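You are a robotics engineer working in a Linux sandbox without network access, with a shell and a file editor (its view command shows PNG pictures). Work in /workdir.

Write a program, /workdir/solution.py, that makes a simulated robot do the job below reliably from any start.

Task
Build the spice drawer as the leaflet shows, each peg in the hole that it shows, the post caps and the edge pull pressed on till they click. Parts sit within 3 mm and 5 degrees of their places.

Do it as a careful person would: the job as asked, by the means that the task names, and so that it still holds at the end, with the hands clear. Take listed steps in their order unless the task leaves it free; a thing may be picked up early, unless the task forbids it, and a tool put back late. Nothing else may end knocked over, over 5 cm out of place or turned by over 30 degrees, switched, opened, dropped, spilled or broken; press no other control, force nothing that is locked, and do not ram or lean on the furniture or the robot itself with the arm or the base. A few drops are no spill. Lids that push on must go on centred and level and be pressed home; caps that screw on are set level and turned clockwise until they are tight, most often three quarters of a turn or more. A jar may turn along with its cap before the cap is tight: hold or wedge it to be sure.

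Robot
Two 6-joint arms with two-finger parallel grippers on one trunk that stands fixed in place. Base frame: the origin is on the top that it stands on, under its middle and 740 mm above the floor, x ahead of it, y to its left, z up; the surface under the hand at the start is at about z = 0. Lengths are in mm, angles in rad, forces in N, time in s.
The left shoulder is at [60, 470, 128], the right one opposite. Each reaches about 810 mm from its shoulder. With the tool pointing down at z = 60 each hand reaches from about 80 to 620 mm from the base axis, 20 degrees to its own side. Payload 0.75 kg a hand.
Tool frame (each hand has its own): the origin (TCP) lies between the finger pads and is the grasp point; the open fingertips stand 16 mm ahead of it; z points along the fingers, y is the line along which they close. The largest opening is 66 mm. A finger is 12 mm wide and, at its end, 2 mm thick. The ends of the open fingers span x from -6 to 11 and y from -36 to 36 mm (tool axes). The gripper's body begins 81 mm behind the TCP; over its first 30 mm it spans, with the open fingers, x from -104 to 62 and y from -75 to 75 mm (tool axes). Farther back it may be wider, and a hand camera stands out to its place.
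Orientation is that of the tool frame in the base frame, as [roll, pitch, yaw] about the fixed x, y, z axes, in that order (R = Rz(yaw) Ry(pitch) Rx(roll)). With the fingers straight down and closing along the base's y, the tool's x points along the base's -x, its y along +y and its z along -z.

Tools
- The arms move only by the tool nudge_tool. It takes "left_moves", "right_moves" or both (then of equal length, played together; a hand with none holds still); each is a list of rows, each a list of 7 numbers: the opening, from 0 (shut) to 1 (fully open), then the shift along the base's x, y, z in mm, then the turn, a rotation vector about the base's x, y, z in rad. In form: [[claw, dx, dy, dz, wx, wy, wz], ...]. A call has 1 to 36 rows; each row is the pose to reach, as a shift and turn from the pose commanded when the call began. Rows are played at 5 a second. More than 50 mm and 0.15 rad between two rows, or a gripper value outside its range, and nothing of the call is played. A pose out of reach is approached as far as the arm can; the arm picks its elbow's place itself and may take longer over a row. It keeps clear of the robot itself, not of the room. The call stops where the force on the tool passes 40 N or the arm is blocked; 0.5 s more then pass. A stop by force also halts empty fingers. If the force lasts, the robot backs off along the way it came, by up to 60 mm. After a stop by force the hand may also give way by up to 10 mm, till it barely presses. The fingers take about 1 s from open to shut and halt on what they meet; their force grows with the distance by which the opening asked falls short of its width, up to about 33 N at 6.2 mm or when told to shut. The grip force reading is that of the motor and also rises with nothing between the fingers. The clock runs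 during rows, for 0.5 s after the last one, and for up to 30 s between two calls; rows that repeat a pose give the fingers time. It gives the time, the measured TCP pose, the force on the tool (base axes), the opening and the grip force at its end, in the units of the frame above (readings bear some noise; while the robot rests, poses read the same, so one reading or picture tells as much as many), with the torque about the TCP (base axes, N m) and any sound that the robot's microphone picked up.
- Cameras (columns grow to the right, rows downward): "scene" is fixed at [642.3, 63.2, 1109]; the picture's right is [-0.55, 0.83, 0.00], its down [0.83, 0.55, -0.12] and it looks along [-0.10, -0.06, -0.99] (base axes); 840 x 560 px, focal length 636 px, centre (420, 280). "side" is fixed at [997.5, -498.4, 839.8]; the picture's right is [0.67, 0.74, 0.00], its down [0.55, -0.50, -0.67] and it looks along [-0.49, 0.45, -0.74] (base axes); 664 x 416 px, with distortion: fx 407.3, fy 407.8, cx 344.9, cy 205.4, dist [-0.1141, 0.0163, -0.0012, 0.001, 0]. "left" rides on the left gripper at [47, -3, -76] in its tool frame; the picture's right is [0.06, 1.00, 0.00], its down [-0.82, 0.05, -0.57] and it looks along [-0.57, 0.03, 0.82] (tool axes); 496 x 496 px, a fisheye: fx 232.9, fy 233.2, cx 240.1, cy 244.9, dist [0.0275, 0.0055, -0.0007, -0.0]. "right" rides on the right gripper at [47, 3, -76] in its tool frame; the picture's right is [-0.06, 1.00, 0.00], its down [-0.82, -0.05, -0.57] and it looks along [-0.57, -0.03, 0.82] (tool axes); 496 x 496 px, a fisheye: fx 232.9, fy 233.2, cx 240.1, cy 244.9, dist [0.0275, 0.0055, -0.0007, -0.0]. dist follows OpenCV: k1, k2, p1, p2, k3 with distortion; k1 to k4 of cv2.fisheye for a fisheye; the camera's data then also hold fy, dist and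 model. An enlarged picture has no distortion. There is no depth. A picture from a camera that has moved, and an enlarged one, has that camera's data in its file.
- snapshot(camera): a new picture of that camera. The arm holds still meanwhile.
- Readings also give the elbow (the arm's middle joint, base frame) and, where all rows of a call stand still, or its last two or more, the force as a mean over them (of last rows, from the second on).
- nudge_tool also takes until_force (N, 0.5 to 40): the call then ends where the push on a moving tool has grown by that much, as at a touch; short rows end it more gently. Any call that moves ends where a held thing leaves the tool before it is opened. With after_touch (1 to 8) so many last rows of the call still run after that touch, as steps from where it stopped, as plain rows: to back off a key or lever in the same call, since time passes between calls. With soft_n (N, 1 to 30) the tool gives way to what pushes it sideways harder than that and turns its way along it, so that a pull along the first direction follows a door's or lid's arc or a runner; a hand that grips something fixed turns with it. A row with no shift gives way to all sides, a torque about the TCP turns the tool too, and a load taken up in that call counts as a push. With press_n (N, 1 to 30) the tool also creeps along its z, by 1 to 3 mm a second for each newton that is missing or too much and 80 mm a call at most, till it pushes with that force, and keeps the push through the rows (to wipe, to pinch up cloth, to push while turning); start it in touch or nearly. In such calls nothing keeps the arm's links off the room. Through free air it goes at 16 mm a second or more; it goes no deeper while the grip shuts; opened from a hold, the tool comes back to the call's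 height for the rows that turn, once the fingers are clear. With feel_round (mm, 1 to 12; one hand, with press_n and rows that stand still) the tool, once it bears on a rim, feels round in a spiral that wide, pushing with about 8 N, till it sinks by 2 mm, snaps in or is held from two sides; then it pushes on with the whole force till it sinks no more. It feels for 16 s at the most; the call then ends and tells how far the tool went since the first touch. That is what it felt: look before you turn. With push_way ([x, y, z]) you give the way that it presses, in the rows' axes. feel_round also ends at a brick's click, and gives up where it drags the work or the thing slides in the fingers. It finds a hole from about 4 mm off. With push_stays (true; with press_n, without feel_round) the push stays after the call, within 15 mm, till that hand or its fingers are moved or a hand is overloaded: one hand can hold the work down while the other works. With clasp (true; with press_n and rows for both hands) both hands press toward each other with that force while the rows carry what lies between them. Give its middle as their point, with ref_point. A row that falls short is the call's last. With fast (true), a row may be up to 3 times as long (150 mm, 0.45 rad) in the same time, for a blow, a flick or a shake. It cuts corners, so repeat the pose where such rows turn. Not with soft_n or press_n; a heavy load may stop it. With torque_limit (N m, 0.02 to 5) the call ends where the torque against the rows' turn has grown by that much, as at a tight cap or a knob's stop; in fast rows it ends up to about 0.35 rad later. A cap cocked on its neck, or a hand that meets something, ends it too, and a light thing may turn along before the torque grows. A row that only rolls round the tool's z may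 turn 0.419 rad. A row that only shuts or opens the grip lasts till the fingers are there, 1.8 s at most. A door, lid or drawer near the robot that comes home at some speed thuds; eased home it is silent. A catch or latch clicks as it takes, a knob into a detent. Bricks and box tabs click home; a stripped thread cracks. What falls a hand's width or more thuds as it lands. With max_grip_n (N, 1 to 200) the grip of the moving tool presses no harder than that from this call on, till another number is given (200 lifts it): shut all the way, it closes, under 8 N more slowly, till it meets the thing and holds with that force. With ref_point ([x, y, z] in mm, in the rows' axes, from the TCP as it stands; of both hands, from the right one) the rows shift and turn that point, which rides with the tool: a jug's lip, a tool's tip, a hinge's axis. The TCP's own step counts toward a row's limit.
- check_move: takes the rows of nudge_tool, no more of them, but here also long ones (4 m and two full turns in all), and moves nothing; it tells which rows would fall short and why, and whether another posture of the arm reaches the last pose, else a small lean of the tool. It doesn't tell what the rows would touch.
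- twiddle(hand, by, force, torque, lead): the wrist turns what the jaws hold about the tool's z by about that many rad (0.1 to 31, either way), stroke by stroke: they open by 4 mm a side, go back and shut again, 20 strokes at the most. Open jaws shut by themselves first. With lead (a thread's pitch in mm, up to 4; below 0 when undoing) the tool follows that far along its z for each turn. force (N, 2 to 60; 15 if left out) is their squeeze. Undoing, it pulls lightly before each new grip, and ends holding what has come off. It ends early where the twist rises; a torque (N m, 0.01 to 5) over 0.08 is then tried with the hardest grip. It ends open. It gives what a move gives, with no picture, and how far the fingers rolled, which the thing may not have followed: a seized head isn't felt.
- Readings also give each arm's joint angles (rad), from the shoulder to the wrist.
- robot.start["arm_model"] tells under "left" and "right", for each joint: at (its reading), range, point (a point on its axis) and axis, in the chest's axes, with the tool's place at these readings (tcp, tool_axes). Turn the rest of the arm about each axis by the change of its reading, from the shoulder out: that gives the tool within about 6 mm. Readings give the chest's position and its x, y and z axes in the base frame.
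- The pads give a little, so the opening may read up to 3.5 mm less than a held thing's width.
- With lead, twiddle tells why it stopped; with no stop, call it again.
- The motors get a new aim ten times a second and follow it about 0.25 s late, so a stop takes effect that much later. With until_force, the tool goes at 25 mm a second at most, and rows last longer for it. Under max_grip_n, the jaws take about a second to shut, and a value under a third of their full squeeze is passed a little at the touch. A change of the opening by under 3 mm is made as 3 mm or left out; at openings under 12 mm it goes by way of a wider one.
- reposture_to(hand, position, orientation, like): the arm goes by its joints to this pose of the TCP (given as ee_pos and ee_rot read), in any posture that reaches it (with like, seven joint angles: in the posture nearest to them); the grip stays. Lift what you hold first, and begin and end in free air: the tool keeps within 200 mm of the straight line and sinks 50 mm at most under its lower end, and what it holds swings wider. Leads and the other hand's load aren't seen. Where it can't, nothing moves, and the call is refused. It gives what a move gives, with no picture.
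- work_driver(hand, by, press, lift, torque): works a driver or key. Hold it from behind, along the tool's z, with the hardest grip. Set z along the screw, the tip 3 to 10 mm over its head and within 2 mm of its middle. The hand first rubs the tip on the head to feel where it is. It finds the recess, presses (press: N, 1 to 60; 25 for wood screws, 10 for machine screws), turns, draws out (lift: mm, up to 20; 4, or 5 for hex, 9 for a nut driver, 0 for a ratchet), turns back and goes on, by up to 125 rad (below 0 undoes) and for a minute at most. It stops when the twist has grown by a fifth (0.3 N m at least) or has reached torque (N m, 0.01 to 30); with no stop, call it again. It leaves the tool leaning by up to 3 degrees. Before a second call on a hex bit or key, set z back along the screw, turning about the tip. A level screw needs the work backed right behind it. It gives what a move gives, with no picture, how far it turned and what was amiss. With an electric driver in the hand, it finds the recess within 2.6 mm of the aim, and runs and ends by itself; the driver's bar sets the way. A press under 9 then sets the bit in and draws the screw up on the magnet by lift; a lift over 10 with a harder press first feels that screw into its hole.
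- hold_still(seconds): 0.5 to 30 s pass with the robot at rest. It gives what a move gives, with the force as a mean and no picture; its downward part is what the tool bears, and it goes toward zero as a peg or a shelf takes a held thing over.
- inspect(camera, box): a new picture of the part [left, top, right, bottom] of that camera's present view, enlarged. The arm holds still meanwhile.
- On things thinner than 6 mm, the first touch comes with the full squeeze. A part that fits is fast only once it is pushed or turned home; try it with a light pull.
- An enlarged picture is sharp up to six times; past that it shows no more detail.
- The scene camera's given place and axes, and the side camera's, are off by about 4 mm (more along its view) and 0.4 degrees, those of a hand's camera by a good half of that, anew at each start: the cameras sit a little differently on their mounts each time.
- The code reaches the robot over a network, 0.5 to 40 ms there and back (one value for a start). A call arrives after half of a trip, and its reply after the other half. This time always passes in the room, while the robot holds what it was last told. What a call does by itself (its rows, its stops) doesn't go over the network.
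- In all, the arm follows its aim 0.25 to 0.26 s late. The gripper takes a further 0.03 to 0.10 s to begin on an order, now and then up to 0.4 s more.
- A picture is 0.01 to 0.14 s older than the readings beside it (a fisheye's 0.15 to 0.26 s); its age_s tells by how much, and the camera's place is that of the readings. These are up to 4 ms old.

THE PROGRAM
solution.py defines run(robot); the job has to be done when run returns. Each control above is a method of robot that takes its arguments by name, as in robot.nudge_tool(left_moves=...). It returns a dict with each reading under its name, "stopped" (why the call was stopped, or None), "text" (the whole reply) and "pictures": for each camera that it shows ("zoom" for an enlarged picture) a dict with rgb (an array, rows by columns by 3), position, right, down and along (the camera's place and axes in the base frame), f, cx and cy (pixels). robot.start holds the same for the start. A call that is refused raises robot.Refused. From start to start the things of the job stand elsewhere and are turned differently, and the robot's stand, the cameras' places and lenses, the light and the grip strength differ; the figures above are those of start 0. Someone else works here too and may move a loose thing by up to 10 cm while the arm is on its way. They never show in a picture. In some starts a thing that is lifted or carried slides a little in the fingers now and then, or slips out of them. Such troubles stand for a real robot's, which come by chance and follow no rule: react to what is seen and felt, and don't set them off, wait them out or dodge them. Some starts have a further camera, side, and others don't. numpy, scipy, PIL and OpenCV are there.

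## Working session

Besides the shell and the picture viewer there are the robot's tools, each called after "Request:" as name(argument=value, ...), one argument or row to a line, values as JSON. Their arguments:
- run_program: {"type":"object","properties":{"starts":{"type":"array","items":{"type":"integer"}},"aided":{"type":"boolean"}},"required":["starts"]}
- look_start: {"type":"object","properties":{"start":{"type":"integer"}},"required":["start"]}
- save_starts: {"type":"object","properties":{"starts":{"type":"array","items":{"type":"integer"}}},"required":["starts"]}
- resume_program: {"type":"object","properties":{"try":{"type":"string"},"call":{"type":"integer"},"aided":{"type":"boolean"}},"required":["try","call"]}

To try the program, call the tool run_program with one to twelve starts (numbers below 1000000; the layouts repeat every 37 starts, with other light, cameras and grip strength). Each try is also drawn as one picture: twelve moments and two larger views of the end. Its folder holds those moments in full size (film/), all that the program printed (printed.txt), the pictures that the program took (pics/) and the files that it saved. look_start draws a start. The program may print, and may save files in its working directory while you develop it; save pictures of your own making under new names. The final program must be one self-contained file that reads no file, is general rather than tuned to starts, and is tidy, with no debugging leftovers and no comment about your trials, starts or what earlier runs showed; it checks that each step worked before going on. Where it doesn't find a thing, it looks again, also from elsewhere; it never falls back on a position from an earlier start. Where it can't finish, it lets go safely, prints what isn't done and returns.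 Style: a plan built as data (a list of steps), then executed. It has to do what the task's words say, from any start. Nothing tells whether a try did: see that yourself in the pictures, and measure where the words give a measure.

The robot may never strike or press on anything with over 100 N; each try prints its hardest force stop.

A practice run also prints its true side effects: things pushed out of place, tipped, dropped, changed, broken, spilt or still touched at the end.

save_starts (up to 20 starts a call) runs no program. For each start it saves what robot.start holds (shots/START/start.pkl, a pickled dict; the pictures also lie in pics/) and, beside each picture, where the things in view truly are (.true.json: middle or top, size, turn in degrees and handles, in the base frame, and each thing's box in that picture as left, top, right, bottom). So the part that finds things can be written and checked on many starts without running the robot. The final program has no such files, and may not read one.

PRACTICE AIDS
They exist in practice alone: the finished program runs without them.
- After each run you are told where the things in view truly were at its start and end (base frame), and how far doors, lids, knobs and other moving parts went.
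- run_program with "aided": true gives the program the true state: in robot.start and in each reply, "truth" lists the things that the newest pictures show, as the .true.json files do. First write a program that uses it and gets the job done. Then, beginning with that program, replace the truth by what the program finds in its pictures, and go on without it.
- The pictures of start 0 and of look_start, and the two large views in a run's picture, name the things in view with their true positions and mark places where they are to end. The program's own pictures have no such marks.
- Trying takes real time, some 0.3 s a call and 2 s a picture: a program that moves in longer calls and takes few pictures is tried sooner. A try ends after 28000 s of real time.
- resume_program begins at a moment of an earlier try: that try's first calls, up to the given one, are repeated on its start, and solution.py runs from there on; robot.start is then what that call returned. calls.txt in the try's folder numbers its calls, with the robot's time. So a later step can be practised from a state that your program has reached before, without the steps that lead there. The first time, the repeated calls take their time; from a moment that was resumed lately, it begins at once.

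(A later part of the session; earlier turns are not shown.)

```bash
cd /workdir && cat src/arm.py src/cell.py
```

```text
# ---------------------------------------------------------------- the arms

class Trouble(Exception):
    """A move or a check that didn't come out as it should."""


class NoWay(Trouble):
    """No arm can bring a part to its place as things stand."""


class Link:
    """The robot's controls, with the latest readings."""

    def __init__(self, robot):
        self.robot, self.now = robot, dict(robot.start)
        self.lenses = {camera: View(picture) for camera, picture in robot.start["pictures"].items()}

    def call(self, name, **arguments):
        try:
            reply = getattr(self.robot, name)(**arguments)
        except self.robot.Refused as refusal:
            raise Trouble(f"{name} was refused: {refusal}") from None
        self.now.update(reply)
        called(name, arguments, reply)  #dev
        return reply

    def picture(self, camera):
        return View(self.call("snapshot", camera=camera)["pictures"][camera])

    def close_up(self, camera, T, points, most=6.0):
        """An enlarged picture of the points, from the camera at T."""
        frame = self.lenses[camera].box_round(T, points, most)
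        return View(self.call("inspect", camera=camera, box=[int(round(b)) for b in frame])["pictures"]["zoom"])


class Arm:
    """One arm. Poses given to it are true ones: it learns how its readings err, and allows for its joints' sag and friction."""

    ERROR_SPREAD = np.r_[np.array([1.5, 1.0, 1.0, 3, 3, 4]) * DEG, 10, 10, 3, 0.4, 0.4, 0.6, np.full(3, 0.25 * DEG)]
    # In mrad: a joint's sag and friction, as a constant and for each metre of the hand's lever about it.
    SAG = np.array([[0, -6.6, 0, 0, 0, 0], [0, 55.6, 31.1, 132, 95, 0]])
    FRICTION = np.array([[5.2, 0, 7.8, 1.5, 1.4, 4.2], [0, 26.5, 0, 0, 0, 0]])
    STIFFNESS = np.array([43.0, 265.0, 227.0, 78.0, 37.0, 10.0]) * 1e3

    def __init__(self, link, hand):
        self.link, self.hand = link, hand
        self.mount = inv(self.read_pose()) @ link.lenses[hand].T
        self.error, self.sightings, self.bias = np.zeros(15), [], SAME
        self.aim, self.meant, self.aim_known = self.read_joints(), self.read_joints(), False
        self.trim, self.lead, self.push, self.claw = np.zeros(6), np.zeros(6), np.zeros(6), 1.0
        self.load, self.load_width, self.gripped = None, 0.0, None

    def reading(self, name):
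        return self.link.now[f"{self.hand}_{name}"]

    def read_pose(self):
        return pose(self.reading("ee_pos"), Rotation.from_euler("xyz", self.reading("ee_rot")).as_matrix())

    def read_joints(self):
        return joints(self.hand, self.read_pose())

    @property
    def width(self):
        return self.reading("width")

    @property
    def holds(self):
        return self.width > self.load_width - 4

    def modelled(self, read, error):
        return shifted(forward(self.hand, read + error[:6]), error[6:9])

    @property
    def T(self):
        """Where the tool truly is."""
        return self.bias @ self.modelled(self.read_joints(), self.error)

    @property
    def camera_in_tool(self):
        return self.mount @ small_pose(self.error[9:])

    @property
    def camera(self):
        return self.T @ self.camera_in_tool

    def joints_for(self, T):
        """What the joints read with the tool truly at T."""
        return joints(self.hand, shifted(inv(self.bias) @ T, -self.error[6:9])) - self.error[:6]

    def learn(self, camera, spread):
        """Takes in where the camera was seen to be, and fits the errors of the readings anew."""
        floor = np.diag(np.r_[0.5, 0.5, 0.5, np.full(3, 0.12 * DEG)] ** 2)
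        self.sightings.append((self.read_joints(), inv(camera), np.linalg.cholesky(np.linalg.inv(spread + floor)).T))
        read, back, weight = (np.array(column) for column in zip(*self.sightings))

        def misses(error):
            D = back @ self.modelled(read, error) @ self.mount @ small_pose(error[9:])
            return np.einsum("nij,nj->ni", weight, np.c_[D[:, :3, 3], turn_vector(D[:, :3, :3])])

        for _ in range(2):
            r = misses(self.error)
            J = np.stack([(misses(self.error + d) - r) * 1e3 for d in np.diag(self.ERROR_SPREAD * 1e-3)], -1)
            w = 1 / (1 + (r ** 2).sum(1) / 20) if len(r) > 4 else np.ones(len(r))
            H = np.einsum("n,nij,nik->jk", w, J, J) + np.eye(15)
            g = np.einsum("n,nij,ni->j", w, J, r) + self.error / self.ERROR_SPREAD
            self.error = self.error - np.linalg.solve(H, g) * self.ERROR_SPREAD

    def correct(self, camera):
        """Makes up, for moves nearby, what is left between the model and where the camera was seen to be."""
        self.bias = squared_up(camera @ inv(self.modelled(self.read_joints(), self.error) @ self.camera_in_tool))

    def levers(self, q, force, point):
        """The torque in each joint of a force at a point of the tool."""
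        return np.r_[force, np.cross(forward(self.hand, q)[:3, :3] @ point, force)] @ jacobian(self.hand, q)

    def slack(self, q):
        """How far weight pulls each joint past its aim, and how far friction lets it stand off from there."""
        lever = self.levers(q, -UP, (0, 0, -130)) / 1000
        sag = (self.SAG[0] + self.SAG[1] * lever) / 1000 + self.trim
        if self.load:
            shape = self.load.kind.shape
            sag += self.levers(q, -UP * shape.weight, apply(self.load.local, shape.middle)) / self.STIFFNESS
        return sag, (self.FRICTION[0] + self.FRICTION[1] * np.abs(lever)) / 1000

    def rows(self, aims):
        start, poses = forward(self.hand, self.aim), forward(self.hand, np.array(aims))
        return np.c_[np.full(len(poses), self.claw), poses[:, :3, 3] - start[:3, 3], turn_vector(poses[:, :3, :3] @ start[:3, :3].T)].tolist()

    def lose_aim(self):
        """After a stop the robot takes the place where the arm stands for its aim."""
        self.aim, self.push, self.aim_known = self.read_joints(), np.zeros(6), False
        self.stand()

    def renew_aim(self):
        """In free air, gives the arm an aim that is known again."""
        if not self.aim_known:
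            aim = self.read_joints() - self.slack(self.read_joints())[0]
            T = forward(self.hand, aim)
            self.link.call("reposture_to", hand=self.hand, position=T[:3, 3].tolist(),
                           orientation=Rotation.from_matrix(T[:3, :3]).as_euler("xyz").tolist())
            self.aim, self.aim_known = aim, True
            self.stand()

    def play(self, aims):
        return play(self.link, {self: aims})

    def aims_along(self, path, forces=(0, 0, 0), point=(0, 0, 0)):
        """Aims that lead each joint along the path by as much as friction holds it back, with a point of the tool pushing, eased in."""
        aims, before = [], self.push
        for i, (q, force) in enumerate(zip(path, np.broadcast_to(forces, (len(path), 3)))):
            sag, friction = self.slack(q)
            self.push = before + (self.levers(q, force, point) / self.STIFFNESS - before) * min(1, (i + 1) / min(4, len(path)))
            self.lead = np.clip(self.lead + 4 * (q - self.meant), -friction, friction)
            self.meant = q
            aims.append(np.clip(q + self.lead + self.push - sag, JOINT_LOW, JOINT_HIGH))
        return aims

    def line(self, poses, speed):
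        """Joint angles, a row apart, along straight lines from where the arm is meant to be through the poses."""
        way = [self.bias @ self.modelled(self.meant, self.error)]
        for goal in poses:
            start = way[-1]
            distance, angle = gap(start, goal)
            count = int(max(1, np.ceil(distance / speed), np.ceil(angle / min(0.12, speed / 150))))
            way += [blend(start, goal, (i + 1) / count) for i in range(count)]
        return self.joints_for(np.array(way[1:]))

    def glide(self, path):
        """Follows joint angles through free air, and trims the sag by where the arm comes to rest."""
        aims = self.aims_along(path)
        if not self.play(aims + aims[-1:]):
            raise Trouble(f"the {self.hand} arm met something")
        miss = self.read_joints() - self.meant
        missed(self, miss)  #dev
        self.trim = 0.9 * self.trim + 0.2 * np.clip(miss, -0.01, 0.01)
        self.stand()

    def stand(self):
        """Takes the place where the arm stands for the one that is meant."""
        self.meant = self.read_joints()
        sag, friction = self.slack(self.meant)
        self.lead = np.clip(self.aim - self.push + sag - self.meant, -friction, friction)

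    def go(self, *poses, speed=25.0):
        self.glide(self.line(poses, speed))

    def swing(self, *postures):
        """Goes through the joint angles, straight in joint space and easing at each."""
        path = [self.meant]
        for q in postures:
            count = int(np.abs((q - path[-1]) * [1, 1, 0.8, 0.6, 0.6, 0.6]).max() / 0.06) + 3
            path += list(path[-1] + (q - path[-1]) * (1 - np.cos(np.linspace(0, np.pi, count + 1)[1:, None])) / 2)
        self.glide(path[1:])

    def bear(self, poses, force, point, speed=3.0):
        """Goes through poses with a point of the tool pushing by a force; says whether it ran to the end."""
        path = list(self.line(poses, speed))
        return self.play(self.aims_along(path + path[-1:] * max(1, 4 - len(path)), force, point))

    def give(self, point):
        """The matrix that tells how far a point of the tool gives to a force."""
        J = np.array([self.levers(self.meant, axis, point) for axis in np.eye(3)])
        return J / self.STIFFNESS @ J.T

    def slack_aims(self):
        """Aims that take the strain off the arm where it stands."""
        self.stand()
        self.lead = np.zeros(6)
        return self.aims_along([self.meant] * 4)

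    def relax(self):
        self.play(self.slack_aims())

    def grip(self, width, rows=1):
        self.claw = min(1.0, width / 66)
        self.play([self.aim] * rows)


def play(link, aims):
    """Sends the arms' joint aims together, a row for each and more where they lie far apart; says whether all were played."""
    arms, steps = list(aims), []
    way = np.array([[arm.aim, *aims[arm]] for arm in arms]).transpose(1, 0, 2)
    for last, aim in zip(way, way[1:]):
        distance, angle = np.max([gap(forward(arm.hand, a), forward(arm.hand, b)) for arm, a, b in zip(arms, last, aim)], 0)
        steps += list(np.linspace(last, aim, int(max(distance / 42, angle / 0.13)) + 2)[1:])
    for first in range(0, len(steps), 36):
        batch = dict(zip(arms, np.transpose(steps[first:first + 36], (1, 0, 2))))
        stopped = link.call("nudge_tool", **{arm.hand + "_moves": arm.rows(batch[arm]) for arm in arms})["stopped"]
        for arm in arms:
            arm.aim = batch[arm][-1]
            if stopped:
                arm.lose_aim()
        if stopped:
            return False
    return True


# ---------------------------------------------------------------- the robot among its things

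TABLE = Blocks.of(box(-300, 1000, -1000, 1000, -100, 0))
ROBOT_FRAME = Blocks.of([box(-80, 90, -70, 70, 0, 1200), box(-80, 170, -330, 330, 0, 90)]
                        + [square(half, 0, top, 60, 470 * side) for side in (-1, 1) for half, top in ((112, 45), (60, 70))])
PARKED = {hand: joints(hand, tool_pose((300, 500 * side, 320), 0, 0.1)) for hand, side in SIDE.items()}
STANDING, LEANING = (4, 4, 0.4, 1.0, 0.3, 3), (3, 3, 0.4, 2, 2, 3)
HELD, SHIFTED = (1.2, 0.8, 2, 0.8, 2, 0.8), (12, 1, 12, 2, 20, 2)
CAMERA_OFF = offset_grid((3, 3), (3, 3), 0, (2.5, 0.5), (2.5, 0.5), (1, 1))
GONE, SEEN, WELL_SEEN = 0.3, 0.45, 0.7


class Thing:
    """A part or a fixture. Its pose is kept in the frame of the thing or arm that holds it."""

    def __init__(self, kind, T, holder=None):
        self.kind, self.fitted, self.score = kind, False, WELL_SEEN
        self.put(T, holder)

    def put(self, T, holder=None):
        self.holder, self.local = holder, squared_up(T if holder is None else inv(holder.T) @ T)

    @property
    def T(self):
        return self.local if self.holder is None else self.holder.T @ self.local

    @property
    def corners(self):
        return apply(self.T, self.kind.shape.corners)

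    @property
    def pivot(self):
        """The frame in which it is apt to shift: between the pads if held, else under its middle, with z as upright as may be."""
        if isinstance(self.holder, Arm):
            return inv(self.local) @ PAD_MIDDLE @ rot_y(np.arctan2(*self.holder.T[2, [0, 2]]))
        return SAME if self.T[2, 2] > 0.9 else inv(self.T) @ pose(apply(self.T, self.kind.shape.middle))


class Cell:
    """The arms, the cameras, and what is known of the things on the table."""

    def __init__(self, robot):
        self.link = Link(robot)
        self.arms = {hand: Arm(self.link, hand) for hand in SIDE}
        self.scene = self.link.lenses["scene"].T
        self.things, self.board, self.home, self.wood, self.last_views = [], None, None, {}, []
        self.random = np.random.default_rng(0)

    def add(self, kind, T, holder=None):
        self.things.append(Thing(kind, T, holder))
        return self.things[-1]

    def forget(self, part):
        part.fitted = False
        self.things.remove(part)

    @property
    def drawer(self):
        """The drawer bottom and all that is fitted to it."""
        return [t for t in self.things if t is self.board or t.fitted]

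    @property
    def fixtures(self):
        return [t for t in self.things if t.kind in (BOTTOM_KIND, TRAY_KIND, RACK_KIND)]

    def loose(self, kind):
        return [t for t in self.things if t.kind is kind and not t.fitted]

    def lacks(self, kind):
        return sum(t.kind is kind for t in self.things) < STOCK.count(kind)

    def level(self, point, inset=0.0):
        """The height of the top under a point."""
        for fixture in self.fixtures:
            low, high = fixture.kind.shape.boxes[0]
            if (np.abs(apply(inv(fixture.T), point) - (low + high) / 2) < (high - low) / 2 - inset)[:2].all():
                return fixture.T[2, 3]
        return 0.0

    # ---- keeping clear

    def obstacles(self, *but):
        standing = [t for t in self.things if t not in but and not isinstance(t.holder, Arm)]
        return Blocks.joined([TABLE, ROBOT_FRAME] + [t.kind.shape.blocks.at(t.T, t.kind.margin) for t in standing])

    @staticmethod
    def bulk(arm, read):
        """The arm's links, hand and load with the joints at these readings."""
        tools = arm.modelled(read, arm.error)
        parts = [link_blocks(arm.hand, read + arm.error[:6]).at(SAME), hand_blocks(max(arm.width, 66 * arm.claw), margin=2).at(tools)]
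        return Blocks.joined(parts + ([arm.load.kind.shape.blocks.at(tools @ arm.load.local)] if arm.load else []))

    def travel(self, arm, goal):
        """Takes an arm to a tool pose, or to joint readings, by a way that keeps clear of everything."""
        arm.renew_aim()
        arm.stand()
        arm.bias = SAME
        start, goal = arm.meant, goal if goal.ndim == 1 else arm.joints_for(goal)
        other = self.arms[OTHER[arm.hand]]
        fixed = Blocks.joined([self.obstacles(), self.bulk(other, other.read_joints())])
        ends = self.bulk(arm, np.array([start, goal]))
        tight = ends.clearance(fixed, 30.0)

        def shortfall(vias):
            stops = [start, *vias, goal]
            path = np.vstack([np.linspace(a, b, int(np.abs(b - a).max() / 0.04) + 2) for a, b in zip(stops, stops[1:])])
            if (path[:, 4] < min(0.25, start[4], goal[4])).any() or (path < JOINT_LOW).any() or (path > JOINT_HIGH).any():
                return np.inf
            away = norm(forward(arm.hand, path)[:, None, :3, 3] - forward(arm.hand, np.array([start, goal]))[:, :3, 3])
            wanted = np.minimum(22, (tight - 3 + 0.12 * away).min(1))
            return (wanted - self.bulk(arm, path).clearance(fixed, 22.0)).max()

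        best = (np.inf, [])
        for vias in self.detours(arm, start, goal):
            best = min(best, (shortfall(vias), vias), key=lambda way: way[0])
            if best[0] <= 0:
                break
        if best[0] > 0: log('  travel', arm.hand[0], goal, 'vias', len(best[1]), 'short %.1f' % best[0], tight)  #dev
        if best[0] > 6:
            raise Trouble(f"no clear way for the {arm.hand} arm")
        arm.swing(*best[1], goal)

    def travel_near(self, arm, poses):
        """Travels to the first of the tool poses that is within reach and well clear, or else to the clearest."""
        arm.bias = SAME
        read = arm.joints_for(np.array(poses))
        room = self.bulk(arm, read).clearance(self.obstacles(), 15.0)
        self.travel(arm, read[np.argmax(room - 100 * np.isinf(awkwardness(read + arm.error[:6])))])

    def detours(self, arm, start, goal):
        """Lists of postures to pass on the way, the shortest first."""
        def raised(q, height):
            up = arm.joints_for(shifted(arm.modelled(q, arm.error), UP * height))
            return up if np.isfinite(awkwardness(up)) else q - [0, height / norm(forward(arm.hand, q)[:2, 3] - SHOULDER[arm.hand][:2]), 0, 0, 0, 0]

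        for first, last in sorted(itertools.product((0, 50, 100, 170), repeat=2), key=sum):
            yield [raised(q, height) for q, height in ((start, first), (goal, last)) if height]
        for _ in range(150):
            first, last = self.random.choice((0, 30, 80, 150), 2)
            middle = start + (goal - start) * self.random.uniform(0.2, 0.8, 6) + self.random.normal([0, -0.3, 0.1, 0, 0, 0], 0.25)
            yield [raised(start, first), middle, raised(goal, last)]

    def back_off(self, arm):
        """Takes a hand straight out from among things: upward, or if empty along its fingers where that is clearer."""
        arm.stand()
        ways = []
        for way in [UP] + ([] if arm.load else [-arm.T[:3, 2]]):
            poses = shifted(arm.T, np.arange(0, 125, 8)[:, None] * way)
            read = arm.joints_for(poses)
            room = self.bulk(arm, read).clearance(self.obstacles(), 8.0)
            last = np.argmax(room - 100 * (read[:, 2] < min(0.45, read[0, 2])))
            ways.append((room[1:last + 1].min(initial=8.0), last, poses[last]))
        _, last, T = max(ways, key=lambda way: way[0])
        if last:
            arm.go(T, speed=6)

    def park(self, *arms):
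        for arm in arms or self.arms.values():
            if np.abs(arm.read_joints() - PARKED[arm.hand]).max() > 0.1:
                self.travel(arm, PARKED[arm.hand])

    # ---- looking

    def eye(self, camera):
        return self.scene if camera == "scene" else self.arms[camera].camera

    def sight(self, views, camera, free, used=(), arm=None):
        """Sets up a fit of the free things (each with its spread), helped by the used ones; all else only hides."""
        bodies = {}
        for thing in self.things:
            riding = arm is not None and thing.holder is arm
            T = inv(arm.camera_in_tool) @ thing.local if riding else thing.T
            bodies[thing] = Body(thing.kind.shape, T, free.get(thing), thing in free or thing in used, thing.pivot, riding)
        robot = []
        for a in self.arms.values():
            hand = Shape(finger_boxes(a.width + 1) + HAND_BODY[:1 if a is arm else None], spacing=1e3)
            robot.append(Body(hand, inv(a.camera_in_tool) if a is arm else a.T, used=False, riding=a is arm))
            if a is not arm:
                robot += [Body(shape, T, used=False) for shape, T in zip(LINKS, link_poses(a.hand, a.read_joints() + a.error[:6]))]
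        return Sight(views, camera, list(bodies.values()) + robot), bodies

    def from_above(self, free):
        """Fits things in a close-up from the scene camera; gives their bodies, and leaves it to the caller to believe them."""
        view = self.link.close_up("scene", self.scene, np.vstack([t.corners for t in free]))
        sight, bodies = self.sight([view], Body(None, self.scene), free)
        sight.refine((10, 6, 3, 2))
        shown('above', sight, bodies, free)  #dev
        return bodies

    def from_hand(self, arm, free, used, points, searches=()):
        """Fits things, and the camera itself if there are fixtures to go by, in pictures from a hand; gives their bodies."""
        self.last_views = [self.link.picture(arm.hand), self.link.close_up(arm.hand, arm.camera, points, 3.0)]
        dump(self, arm, self.last_views, free, used, searches)  #dev
        bodies = self.fit_views(arm, self.last_views, free, used, searches)
        for group in ([t for t in used if t not in free], [t for t in used if t is self.board]):
            scores, counts = np.array([(bodies[t].score, bodies[t].count) for t in group]).reshape(-1, 2).T
            if counts.sum() > 80 and scores @ counts < SEEN * counts.sum():
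                raise Trouble("things aren't where they were")
        return bodies

    def fit_views(self, arm, views, free, used, searches):
        camera = Body(None, arm.camera, (2.5, 2.5, 2.5, 1, 1, 1) if used else None)
        sight, bodies = self.sight(views, camera, free, used, arm)
        starts = [b.T.copy() for b in [camera] + sight.bodies if b.sigma is not None]
        if used:
            scenery = [b for b in bodies.values() if b.used and not b.riding]
            sight.only(camera, scenery, sight.search(camera, CAMERA_OFF, views[0], scenery, keep=3))
        for thing, offsets in searches:
            body = bodies[thing]
            sight.only(body, [body], sight.search(body, offsets, views[0], [body], slack=1 if body.riding else 2, keep=4))
        sight.refine((4, 2), starts)
        bodies[arm] = camera
        shown('hand ' + arm.hand, sight, bodies, free)  #dev
        return bodies

    @staticmethod
    def believe(bodies, things, arm=None):
        """Takes over fitted poses: first the camera's, if an arm is given, then those of the things."""
        if arm is not None and bodies[arm].sigma is not None:
            arm.correct(bodies[arm].T)
        for thing in things:
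            thing.put(arm.camera @ bodies[thing].T if bodies[thing].riding else bodies[thing].T, thing.holder)
```

```bash
cd /workdir && cat src/work.py
```

```text
# ---------------------------------------------------------------- fitting the parts

SINK = 6.0
SEATED, UNSEATED = (1.5, 1, 4, 2, 2, 2), offset_grid((6, 2), (6, 2), (14, 2), (6, 3), (6, 2), 0)


@dataclass
class Step:
    """One part to fit: its place on the drawer bottom, how it goes in, and the heights over its place at which it may catch.
    It is let go drop mm over its place, and brought in with its outer side lowered by the angle dip."""
    kind: Kind
    place: np.ndarray
    how: object
    ledges: tuple
    drop: float = 0.0
    dip: float = 0.0
    part: Thing = None

    def __str__(self):
        return f"the {self.kind.name} at ({self.place[0, 3]:.0f}, {self.place[1, 3]:.0f}) on the drawer bottom"

    @property
    def release(self):
        return shifted(self.place, UP * self.drop)

    @property
    def rise(self):
        return self.ledges[0] + 14 - self.drop

    @property
    def outward(self):
        return unit(np.sign(self.place[:3, 3]) * (1, 1, 0))

    def strain(self, hand, board, G):
        """What it costs a hand with these grips to dip the part."""
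        dipped = turned_about(self.place, self.place[:3, 3], np.cross(UP, self.outward) * self.dip)
        return awkwardness(joints(hand, board @ dipped @ G)) / 2 if self.dip else 0.0

    @property
    def done(self):
        return self.part is not None and self.part.fitted

    def do(self, cell):
        for fixture in cell.fixtures:
            if fixture is cell.board or any(part.holder is fixture for part in cell.loose(self.kind)):
                follow(cell, fixture)
        fit_part(cell, self)

    def costs(self, cell, arm):
        """What it costs an arm to fit its load as it holds it, for each turn that leaves the part the same."""
        G = self.kind.turns @ inv(arm.load.local)
        cost = access_cost(arm.hand, cell.board.T @ self.release @ G, arm.load_width, self.rise, RELEASE_SPREAD, cell.obstacles())
        return cost + self.strain(arm.hand, cell.board.T, G)


class Fitting:
    """An arm with a part, over the place where the part belongs. Offsets are poses of the part in the frame of that place."""

    def __init__(self, cell, arm, step):
        self.cell, self.arm, self.step, self.part = cell, arm, step, arm.load
        places = step.place @ step.kind.turns
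        reach = reach_cost(arm.hand, cell.board.T @ places @ inv(self.part.local), 0)
        self.place = places[np.argmin(np.minimum(step.costs(cell, arm), 50 + np.minimum(reach, 50)))]
        self.outward = step.outward @ self.place[:3, :3]
        cell.travel_near(arm, [self.tool(at(0, 0, step.ledges[0] + extra)) for extra in (45, 32, 20, 14)])
        self.look(np.zeros(3))

    @property
    def goal(self):
        return self.cell.board.T @ self.place

    @property
    def offset(self):
        return inv(self.goal) @ self.part.T

    def tool(self, offset):
        return self.goal @ offset @ inv(self.part.local)

    def where(self, point):
        """How far a point of the part is from where it belongs."""
        return apply(self.offset, point) - point

    def look(self, nose):
        points = np.vstack([around(apply(T, nose), 22) for T in (self.part.T, self.goal @ at(0, 0, self.step.ledges[0]))])
        look_at_load(self.cell, self.arm, self.cell.drawer, points)
        state(self, 'look', nose)  #dev

    def try_bearing(self, offsets, point, force=None, aside=(0, 0, 0), speed=2.0):
        """Goes through the offsets with a point of the part pressing down (lightly, unless a force is given) and aside."""
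        point = apply(self.part.local, point)
        force = SINK / self.arm.give(point)[2, 2] if force is None else force
        ran = self.arm.bear([self.tool(o) for o in offsets], self.goal[:3, :3] @ aside - UP * force, point, speed)
        check_hold(self.arm)
        return ran

    def bear(self, *how, **more):
        if not self.try_bearing(*how, **more):
            raise Trouble(f"the {self.part.kind.name} met with too much force")

    def rub(self, nose, offset, strokes):
        """Sets the nose down as in offset, and runs through the strokes till it sinks in."""
        ledge = (apply(offset, nose) - nose)[2]
        for stroke in [[SAME]] + strokes:
            self.bear([move @ offset for move in stroke], nose)
            state(self, 'rub', nose)  #dev
            if self.where(nose)[2] < ledge - SINK / 2:
                return
        raise Trouble(f"the {self.part.kind.name} didn't find its way in")

    def lower(self, nose, spot, heights):
        """Lowers the part step by step with its nose kept over a spot; says whether it followed all the way."""
        aim = np.array(spot)
        for height in heights:
            self.bear([at(*aim, height)], nose, 0.0)
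            state(self, 'lower %.1f' % height, nose)  #dev
            if self.where(nose)[2] > height + 3:
                return False
            aim -= 0.6 * (self.where(nose)[:2] - spot)
        return True

    def touching(self, nose, height):
        """Makes up the depth that the camera misjudged, from the height at which the nose is known to stand."""
        ray = unit(apply(self.part.T, nose) - self.arm.camera[:3, 3])
        self.arm.bias = shifted(self.arm.bias, ray * np.clip(self.where(nose)[2] - height, -4, 4) / max(-ray[2], 0.5))
        state(self, 'touching', nose)  #dev

    def check_seat(self, height, *points):
        for point in points:
            miss = self.where(point)
            if miss[2] > height or norm(miss[:2]) > 7 or self.offset[2, 2] < np.cos(10 * DEG):
                raise Trouble(f"the {self.part.kind.name} didn't go home")


def state(job, tag, nose=(0, 0, 0)):  #dev
    log('  ', tag, job.where(nose), 'tilt', vec(job.offset)[3:], 'F', np.array(job.arm.reading('wrist_force')), 'call', CALLS[0])  #dev


def push_in(job):
    """Pegs and posts: pecks at the hole, with a look after each miss, and presses the part home."""
    ledge = job.step.ledges[0]
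    nose = np.array([0, 0, -ledge])
    job.arm.go(job.tool(at(0, 0, ledge + 14)), speed=8)
    job.look(nose)
    for peck in range(10):
        spot = rot_z(2.4 * peck)[:2, 0] * max(0, 0.25 * (peck - 1))
        if job.lower(nose, spot, ledge + np.array([8, 6, 4, 2, -1, -4, -7])):
            break
        job.look(nose)
        job.touching(nose, ledge)
        job.bear([shifted(job.offset, UP * 5), at(*spot, ledge + 10)], nose, 0.0, speed=3)
    else:
        raise Trouble(f"the {job.part.kind.name} didn't find its hole")
    for force in (6.0, 10.0):
        job.bear([at(*job.where(nose)[:2], 2)], nose, force)
        state(job, 'home', nose)  #dev
        job.look(nose)
        if job.where(nose)[2] < 2:
            break
    job.check_seat(6, nose)


def slide_in(job):
    """Panels: at each ledge, works first one end in and then the other, and lowers the part home."""
    arm, ledges = job.arm, job.step.ledges
    first, second = sorted(job.part.kind.noses, key=lambda nose: -unit(apply(inv(arm.camera) @ job.part.T, nose))[2])
    along = unit(first - second)
    across = np.cross(UP, along)

    def slanted(height, other_height, shift):
        return shifted(turned_about(SAME, first, across * (other_height - height) / norm(first - second)), UP * height + along * shift)

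    def sweeps(nose, pivot, shifts):
        def move(aside, shift):
            swung = turned_about(SAME, pivot, np.cross(nose - pivot, across) * aside / norm(nose - pivot) ** 2)
            return shifted(swung if nose is second else pose(across * aside), along * shift)
        return [[move(side * width, shift), move(0, shift)] for width, shift in zip((2.5, 4, 6, 8, 9), shifts) for side in (1, -1)]

    arm.go(job.tool(slanted(ledges[0] + 12, ledges[0] + 22, -2)), speed=8)
    job.look(first)
    for ledge in ledges:
        job.bear([slanted(ledge + 3, ledge + 13, -2)], first, 0.0, speed=3)
        state(job, 'near', first)  #dev
        job.rub(first, slanted(ledge, ledge + 10, -2), sweeps(first, second, (0, 0, -1, 1, -2)))
        job.bear([slanted(ledge - 6, ledge + 4, -2), slanted(ledge - 6, ledge + 3, 2.5)], first, 0.0)
        job.look(first)
        state(job, 'near2', second)  #dev
        job.rub(second, slanted(ledge - 6, ledge, 2.5), sweeps(second, first, (0, 0, 1.5, -1.5, 3)))
        job.bear([slanted(ledge - 9, ledge - 8, 1)], first, 0.0)
        job.look(first)
    middle = apply(inv(job.part.local), (0, 0, 0))
    job.bear([at(0, 0, job.step.drop)], middle, 0.0 if job.step.drop else 4.0, speed=4)
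    state(job, 'home', first)  #dev
    job.look(first)
    job.check_seat(job.step.drop + 16, first, second)


def hook_over(job, nose, slant=SAME):
    """Dips a rim over the outer side of its seat, draws it in against that side, and levels it till the inner rim drops too."""
    ledge, out = job.step.ledges[0], job.outward

    def dipped(aside, height, share=1.0):
        return shifted(turned_about(SAME, nose, np.cross(UP, out) * job.step.dip * share) @ slant, out * aside + UP * height)

    job.arm.go(job.tool(dipped(0, ledge + 14, 0.5)), speed=8)
    job.look(nose)
    job.arm.go(job.tool(dipped(5, ledge + 6)), speed=3)
    state(job, 'near', nose)  #dev
    job.bear([dipped(5, ledge)], nose, 1.2)
    state(job, 'down', nose)  #dev
    for pull in (2.0, 3.0):
        job.bear([dipped(-3, ledge)], nose, 1.2, -pull * out)
        state(job, 'drawn', nose)  #dev
        job.bear([dipped(-3, ledge, -0.2)], nose, 1.5, -pull * out)
        state(job, 'level', nose)  #dev
        job.bear([dipped(0, ledge - 4, 0)], nose, 2.0)
        state(job, 'back', nose)  #dev
        if job.where(nose)[2] < ledge - 3:
            return
    raise Trouble(f"the {job.part.kind.name} didn't slip over its seat")


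def press_home(job):
    """Presses harder and harder, keeping the part centred, till it has been felt to snap down."""
    aside, levels, middle = np.zeros(2), [], np.zeros(3)
    for force in range(4, 41, 4):
        if not job.try_bearing([at(*aside, 1)], middle, force):
            break
        aside -= 0.7 * job.where(middle)[:2]
        levels.append(job.where(middle)[2])
        state(job, 'force %d' % force)  #dev
        felt = job.arm.reading("wrist_force")[2]
        if felt > (27 if (np.diff(levels[1:]) < -0.6).any() else 33) or levels[-1] < -3:
            break
    job.arm.relax()
    job.look(middle)
    job.check_seat(5, middle)


def cap_on(job):
    hook_over(job, np.array([0, 0, -job.step.ledges[0]]))
    press_home(job)


def pull_on(job):
    """Sets the pull astride the front with one end low, slides that end against the end of the notch, and lowers the other."""
    along = np.array([0, 1, 0]) * np.sign((inv(job.goal) @ job.arm.T)[1, 2] + 1e-9) * -1
    end = 40 * along
    slant = shifted(turned_about(SAME, end, np.cross(UP, along) * 4 * DEG), -4 * along)
    hook_over(job, end - UP * job.step.ledges[0], slant)
    job.bear([slant], end, 2.0)
    state(job, 'sunk', end)  #dev
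    job.look(end)
    job.bear([shifted(slant, 6 * along)], end, 1.5, 1.5 * along)
    state(job, 'slid', end)  #dev
    job.bear([pose(2 * along)], np.zeros(3), 2.0, 1.0 * along)
    state(job, 'flat', end)  #dev
    job.look(end)
    press_home(job)


def view_from_aside(cell, arm, part):
    """Takes an empty hand to where its camera sees a panel's face and ends at a slant."""
    cell.back_off(arm)
    arm.grip(66)
    headings = yaw_of(part.T) + np.array([35, 60, 90, 120, 145]) * DEG
    heading, pitch = (a.ravel() for a in np.meshgrid(np.r_[headings, headings + np.pi], (0, 0.25)))
    poses = tool_pose(shifted(part.T, UP * 150)[:3, 3] - 140 * rot_z(heading)[:, :3, 0], heading, pitch)
    read = arm.joints_for(poses)
    cell.travel_near(arm, poses[np.argsort(awkwardness(read) + np.abs(read - arm.read_joints()).max(1))])


def check_fit(cell, arm, part):
    """Looks how a part that has been let go sits; if it isn't in its place, it counts as loose again."""
    if part.kind.long:
        view_from_aside(cell, arm, part)
    place = part.T
    body = cell.from_hand(arm, {part: SEATED}, cell.drawer, np.vstack([part.corners, around(place[:3, 3], 35)]), [(part, UNSEATED)])[part]
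    miss = as_vector(inv(place) @ body.T)
    log('  seat', part.kind.name, '%.2f/%d' % (body.score, body.count), vec(inv(place) @ body.T))  #dev
    if body.score < SEEN:
        cell.forget(part)
    elif miss[2] > 2.8 or norm(miss[:2]) > 4.5 or norm(miss[3:]) > 8 * DEG:
        part.put(body.T, cell.board)
        part.fitted = False
    else:
        return
    raise Trouble(f"the {part.kind.name} didn't stay in its place")


def fit_part(cell, step):
    """Fetches a part, fits it, lets go and checks how it sits."""
    arm = fetch(cell, step)
    job = Fitting(cell, arm, step)
    step.how(job)
    step.part, job.part.fitted = job.part, True
    release(arm, job.goal, cell.board)
    check_fit(cell, arm, job.part)
    cell.park(arm)


# ---------------------------------------------------------------- sliding the drawer within reach

FINGERTIP, SQUEEZE = np.array([0.0, 0.0, 14.0]), 8.0


def stances(cell, steps):
    """Poses for the drawer near the one it first had, with a cost for how hard the steps that are left would be there; the best first."""
    start = cell.board.T
    poses = np.array([start] + [pose((x, y, 0)) @ cell.home @ rot_z(degrees * DEG)
                                for x in (0, -10, -20, -30) for y in range(-24, 25, 12) for degrees in range(-24, 25, 3)])
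    others = Blocks.joined([t.kind.shape.blocks.at(t.T) for t in cell.things if t not in cell.drawer])
    room = np.min([BOTTOM.blocks.at(np.array([blend(start, T, s) for T in poses])).clearance(others) for s in (0.5, 1)], 0)
    distance, angle = np.array([gap(start, T) for T in poses]).T
    cost = np.where(distance + angle > 1e-3, 1 + 2 * ramp(room, 10, 4) + 100 * (room < 3) + distance / 40 + angle, 0)
    built = [BOTTOM.blocks]
    for step in steps:
        if not step.done:
            G, width, weakness = step.kind.grips
            G = (step.kind.turns[:, None] @ G).reshape(-1, 4, 4)
            width, weakness = np.tile(width, len(step.kind.turns)), np.tile(weakness + step.kind.blindness(), len(step.kind.turns))
            some = cell.random.permutation(np.flatnonzero((G[:, 2, 2] < 0) & (weakness < 4)))[:500]
            weakness = weakness[some] + tightness(step.release @ G[some], width[some], RELEASE_SPREAD, Blocks.joined(built))
            grips = Grips("", G[some], width[some], weakness).sample(120)
            least = np.min([(reach_cost(hand, poses[:, None] @ step.release @ grips.G, step.rise) + step.strain(hand, poses[:, None], grips.G)
                             + grips.cost).min(1) for hand in SIDE], 0)
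            cost += np.minimum(least, 10) ** 2 / 4
        built.append(step.kind.shape.blocks.at(step.place))
    log('  stance', vec(inv(start) @ poses[cost.argmin()]), '%.1f' % cost.min(), 'room %.1f' % room[cost.argmin()], 'as is %.1f' % cost[(distance + angle).argmin()])  #dev
    return poses[np.argsort(cost)]


def pinch_poses(cell, goal):
    """For each hand, the tool's pose on the drawer bottom with its shut fingers just off the side edge; None if there is no room."""
    board, holds = cell.board, {}
    heading, pitch, roll = (a.ravel() for a in np.meshgrid(np.arange(-180, 180, 10) * DEG, np.arange(0.1, 1.05, 0.1), (0, np.pi)))
    skew = 40 * np.clip(yaw_of(inv(board.T) @ goal) / (10 * DEG), -1, 1)
    for hand, side in SIDE.items():
        tools = np.concatenate([tool_pose((x - side * skew, 148 * side, -10), heading, pitch) @ rot_z(roll) @ pose(-FINGERTIP) for x in (-40, -15, 10)])
        own = Blocks.joined([t.kind.shape.blocks.at(t.local if t.fitted else SAME) for t in cell.drawer])
        cost = tightness(shifted(tools, (0, 4 * side, 0)), np.zeros(len(tools)), 0, own) + 6 * (tools[:, 1, 2] * side + 0.45) ** 2
        cost += np.max([access_cost(hand, blend(board.T, goal, s) @ tools, 0, 40, 0, cell.obstacles(*cell.drawer)) for s in (0, 0.5, 1)], 0)
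        if np.isinf(cost.min()):
            return None
        holds[cell.arms[hand]] = tools[cost.argmin()]
        log('  pinch', hand, '%.1f' % cost.min(), apply(tools[cost.argmin()], FINGERTIP), tools[cost.argmin()][:3, 2] * 10)  #dev
    return holds


def slide_drawer(cell, goal, holds):
    """Pinches the drawer bottom by its side edges between both hands' fingertips and slides it to a new pose."""
    board, start = cell.board, cell.board.T
    for arm, hold in holds.items():
        beside = start @ shifted(hold, (0, 4 * SIDE[arm.hand], 0))
        arm.grip(0)
        cell.travel_near(arm, [beside @ at(0, 0, -back) for back in (70, STAND_OFF)])
        cell.believe(cell.from_hand(arm, {}, cell.drawer + cell.fixtures, around(apply(beside, FINGERTIP), 60)), [], arm)
        arm.go(beside @ at(0, 0, -STAND_OFF), beside, speed=6)
    drag = {arm: np.zeros(3) for arm in holds}

    def push(way, squeeze):
        aims = {arm: arm.aims_along(arm.joints_for(way @ hold), drag[arm] - way[:, :3, 1] * SIDE[arm.hand] * squeeze, FINGERTIP) for arm, hold in holds.items()}
        if not play(cell.link, aims):
            raise Trouble("the arms met something as they slid the drawer")
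        log('  tips', [apply(inv(way[-1]) @ arm.T, FINGERTIP) for arm in holds], [np.array(arm.reading('wrist_force')) for arm in holds], [d.copy() for d in drag.values()])  #dev

    holds = {arm: shifted(hold, (0, -6 * SIDE[arm.hand], 0)) for arm, hold in holds.items()}
    for squeeze in (1.0, SQUEEZE / 2):
        push(np.array([start] * 6), squeeze)
    holds = {arm: inv(start) @ arm.T for arm in holds}
    push(np.array([start] * 6), SQUEEZE)
    tips, done = np.array([apply(hold, FINGERTIP) for hold in holds.values()]), 0.0
    for share in (0.2, 0.5, 0.8, 1, 1, 1):
        meant = blend(start, goal, share)
        push(np.array([blend(start, goal, s) for s in np.linspace(done, share, 9)[1:]] + [meant]), SQUEEZE)
        now = np.array([apply(inv(meant) @ arm.T, FINGERTIP) for arm in holds])
        if abs(norm(now[0] - now[1]) - norm(tips[0] - tips[1])) > 14 or np.abs(now[:, 2] - tips[:, 2]).max() > 10:
            raise Trouble("the drawer bottom slipped from between the fingertips")
        swing = rot_z(np.cross(unit(tips[0] - tips[1]), unit(now[0] - now[1]))[2])
        board.put(meant @ shifted(swing, (now - apply(swing, tips)).mean(0) * (1, 1, 0)))
        distance, angle = gap(board.T, goal)
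        log('  slid', share, vec(inv(meant) @ board.T))  #dev
        if distance < 3 and angle < DEG:
            break
        for arm, tip in zip(holds, tips):
            drag[arm][:2] += 0.8 * np.linalg.solve(arm.give(FINGERTIP)[:2, :2], (apply(meant, tip) - apply(board.T, tip))[:2])
            drag[arm] *= min(1, 0.6 * SQUEEZE / max(norm(drag[arm]), 1e-9))
        done = share
    play(cell.link, {arm: arm.slack_aims() for arm in holds})
    for arm in holds:
        aside = shifted(arm.T, board.T[:3, 1] * 5 * SIDE[arm.hand])
        arm.go(aside, aside @ at(0, 0, -STAND_OFF), speed=6)
    cell.park()
    log('  believed', vec(inv(goal) @ board.T))  #dev
    look_round(cell)
    log('  seen', vec(inv(goal) @ board.T))  #dev


def bring_within_reach(cell, steps):
    """Slides the drawer, if need be, to where the steps that are left can best be done."""
    for _ in range(3):
        for goal in stances(cell, steps)[:12]:
            if max(gap(goal, cell.board.T)) < 1e-3:
                return
            holds = pinch_poses(cell, goal)
            if holds:
                slide_drawer(cell, goal, holds)
                break
```

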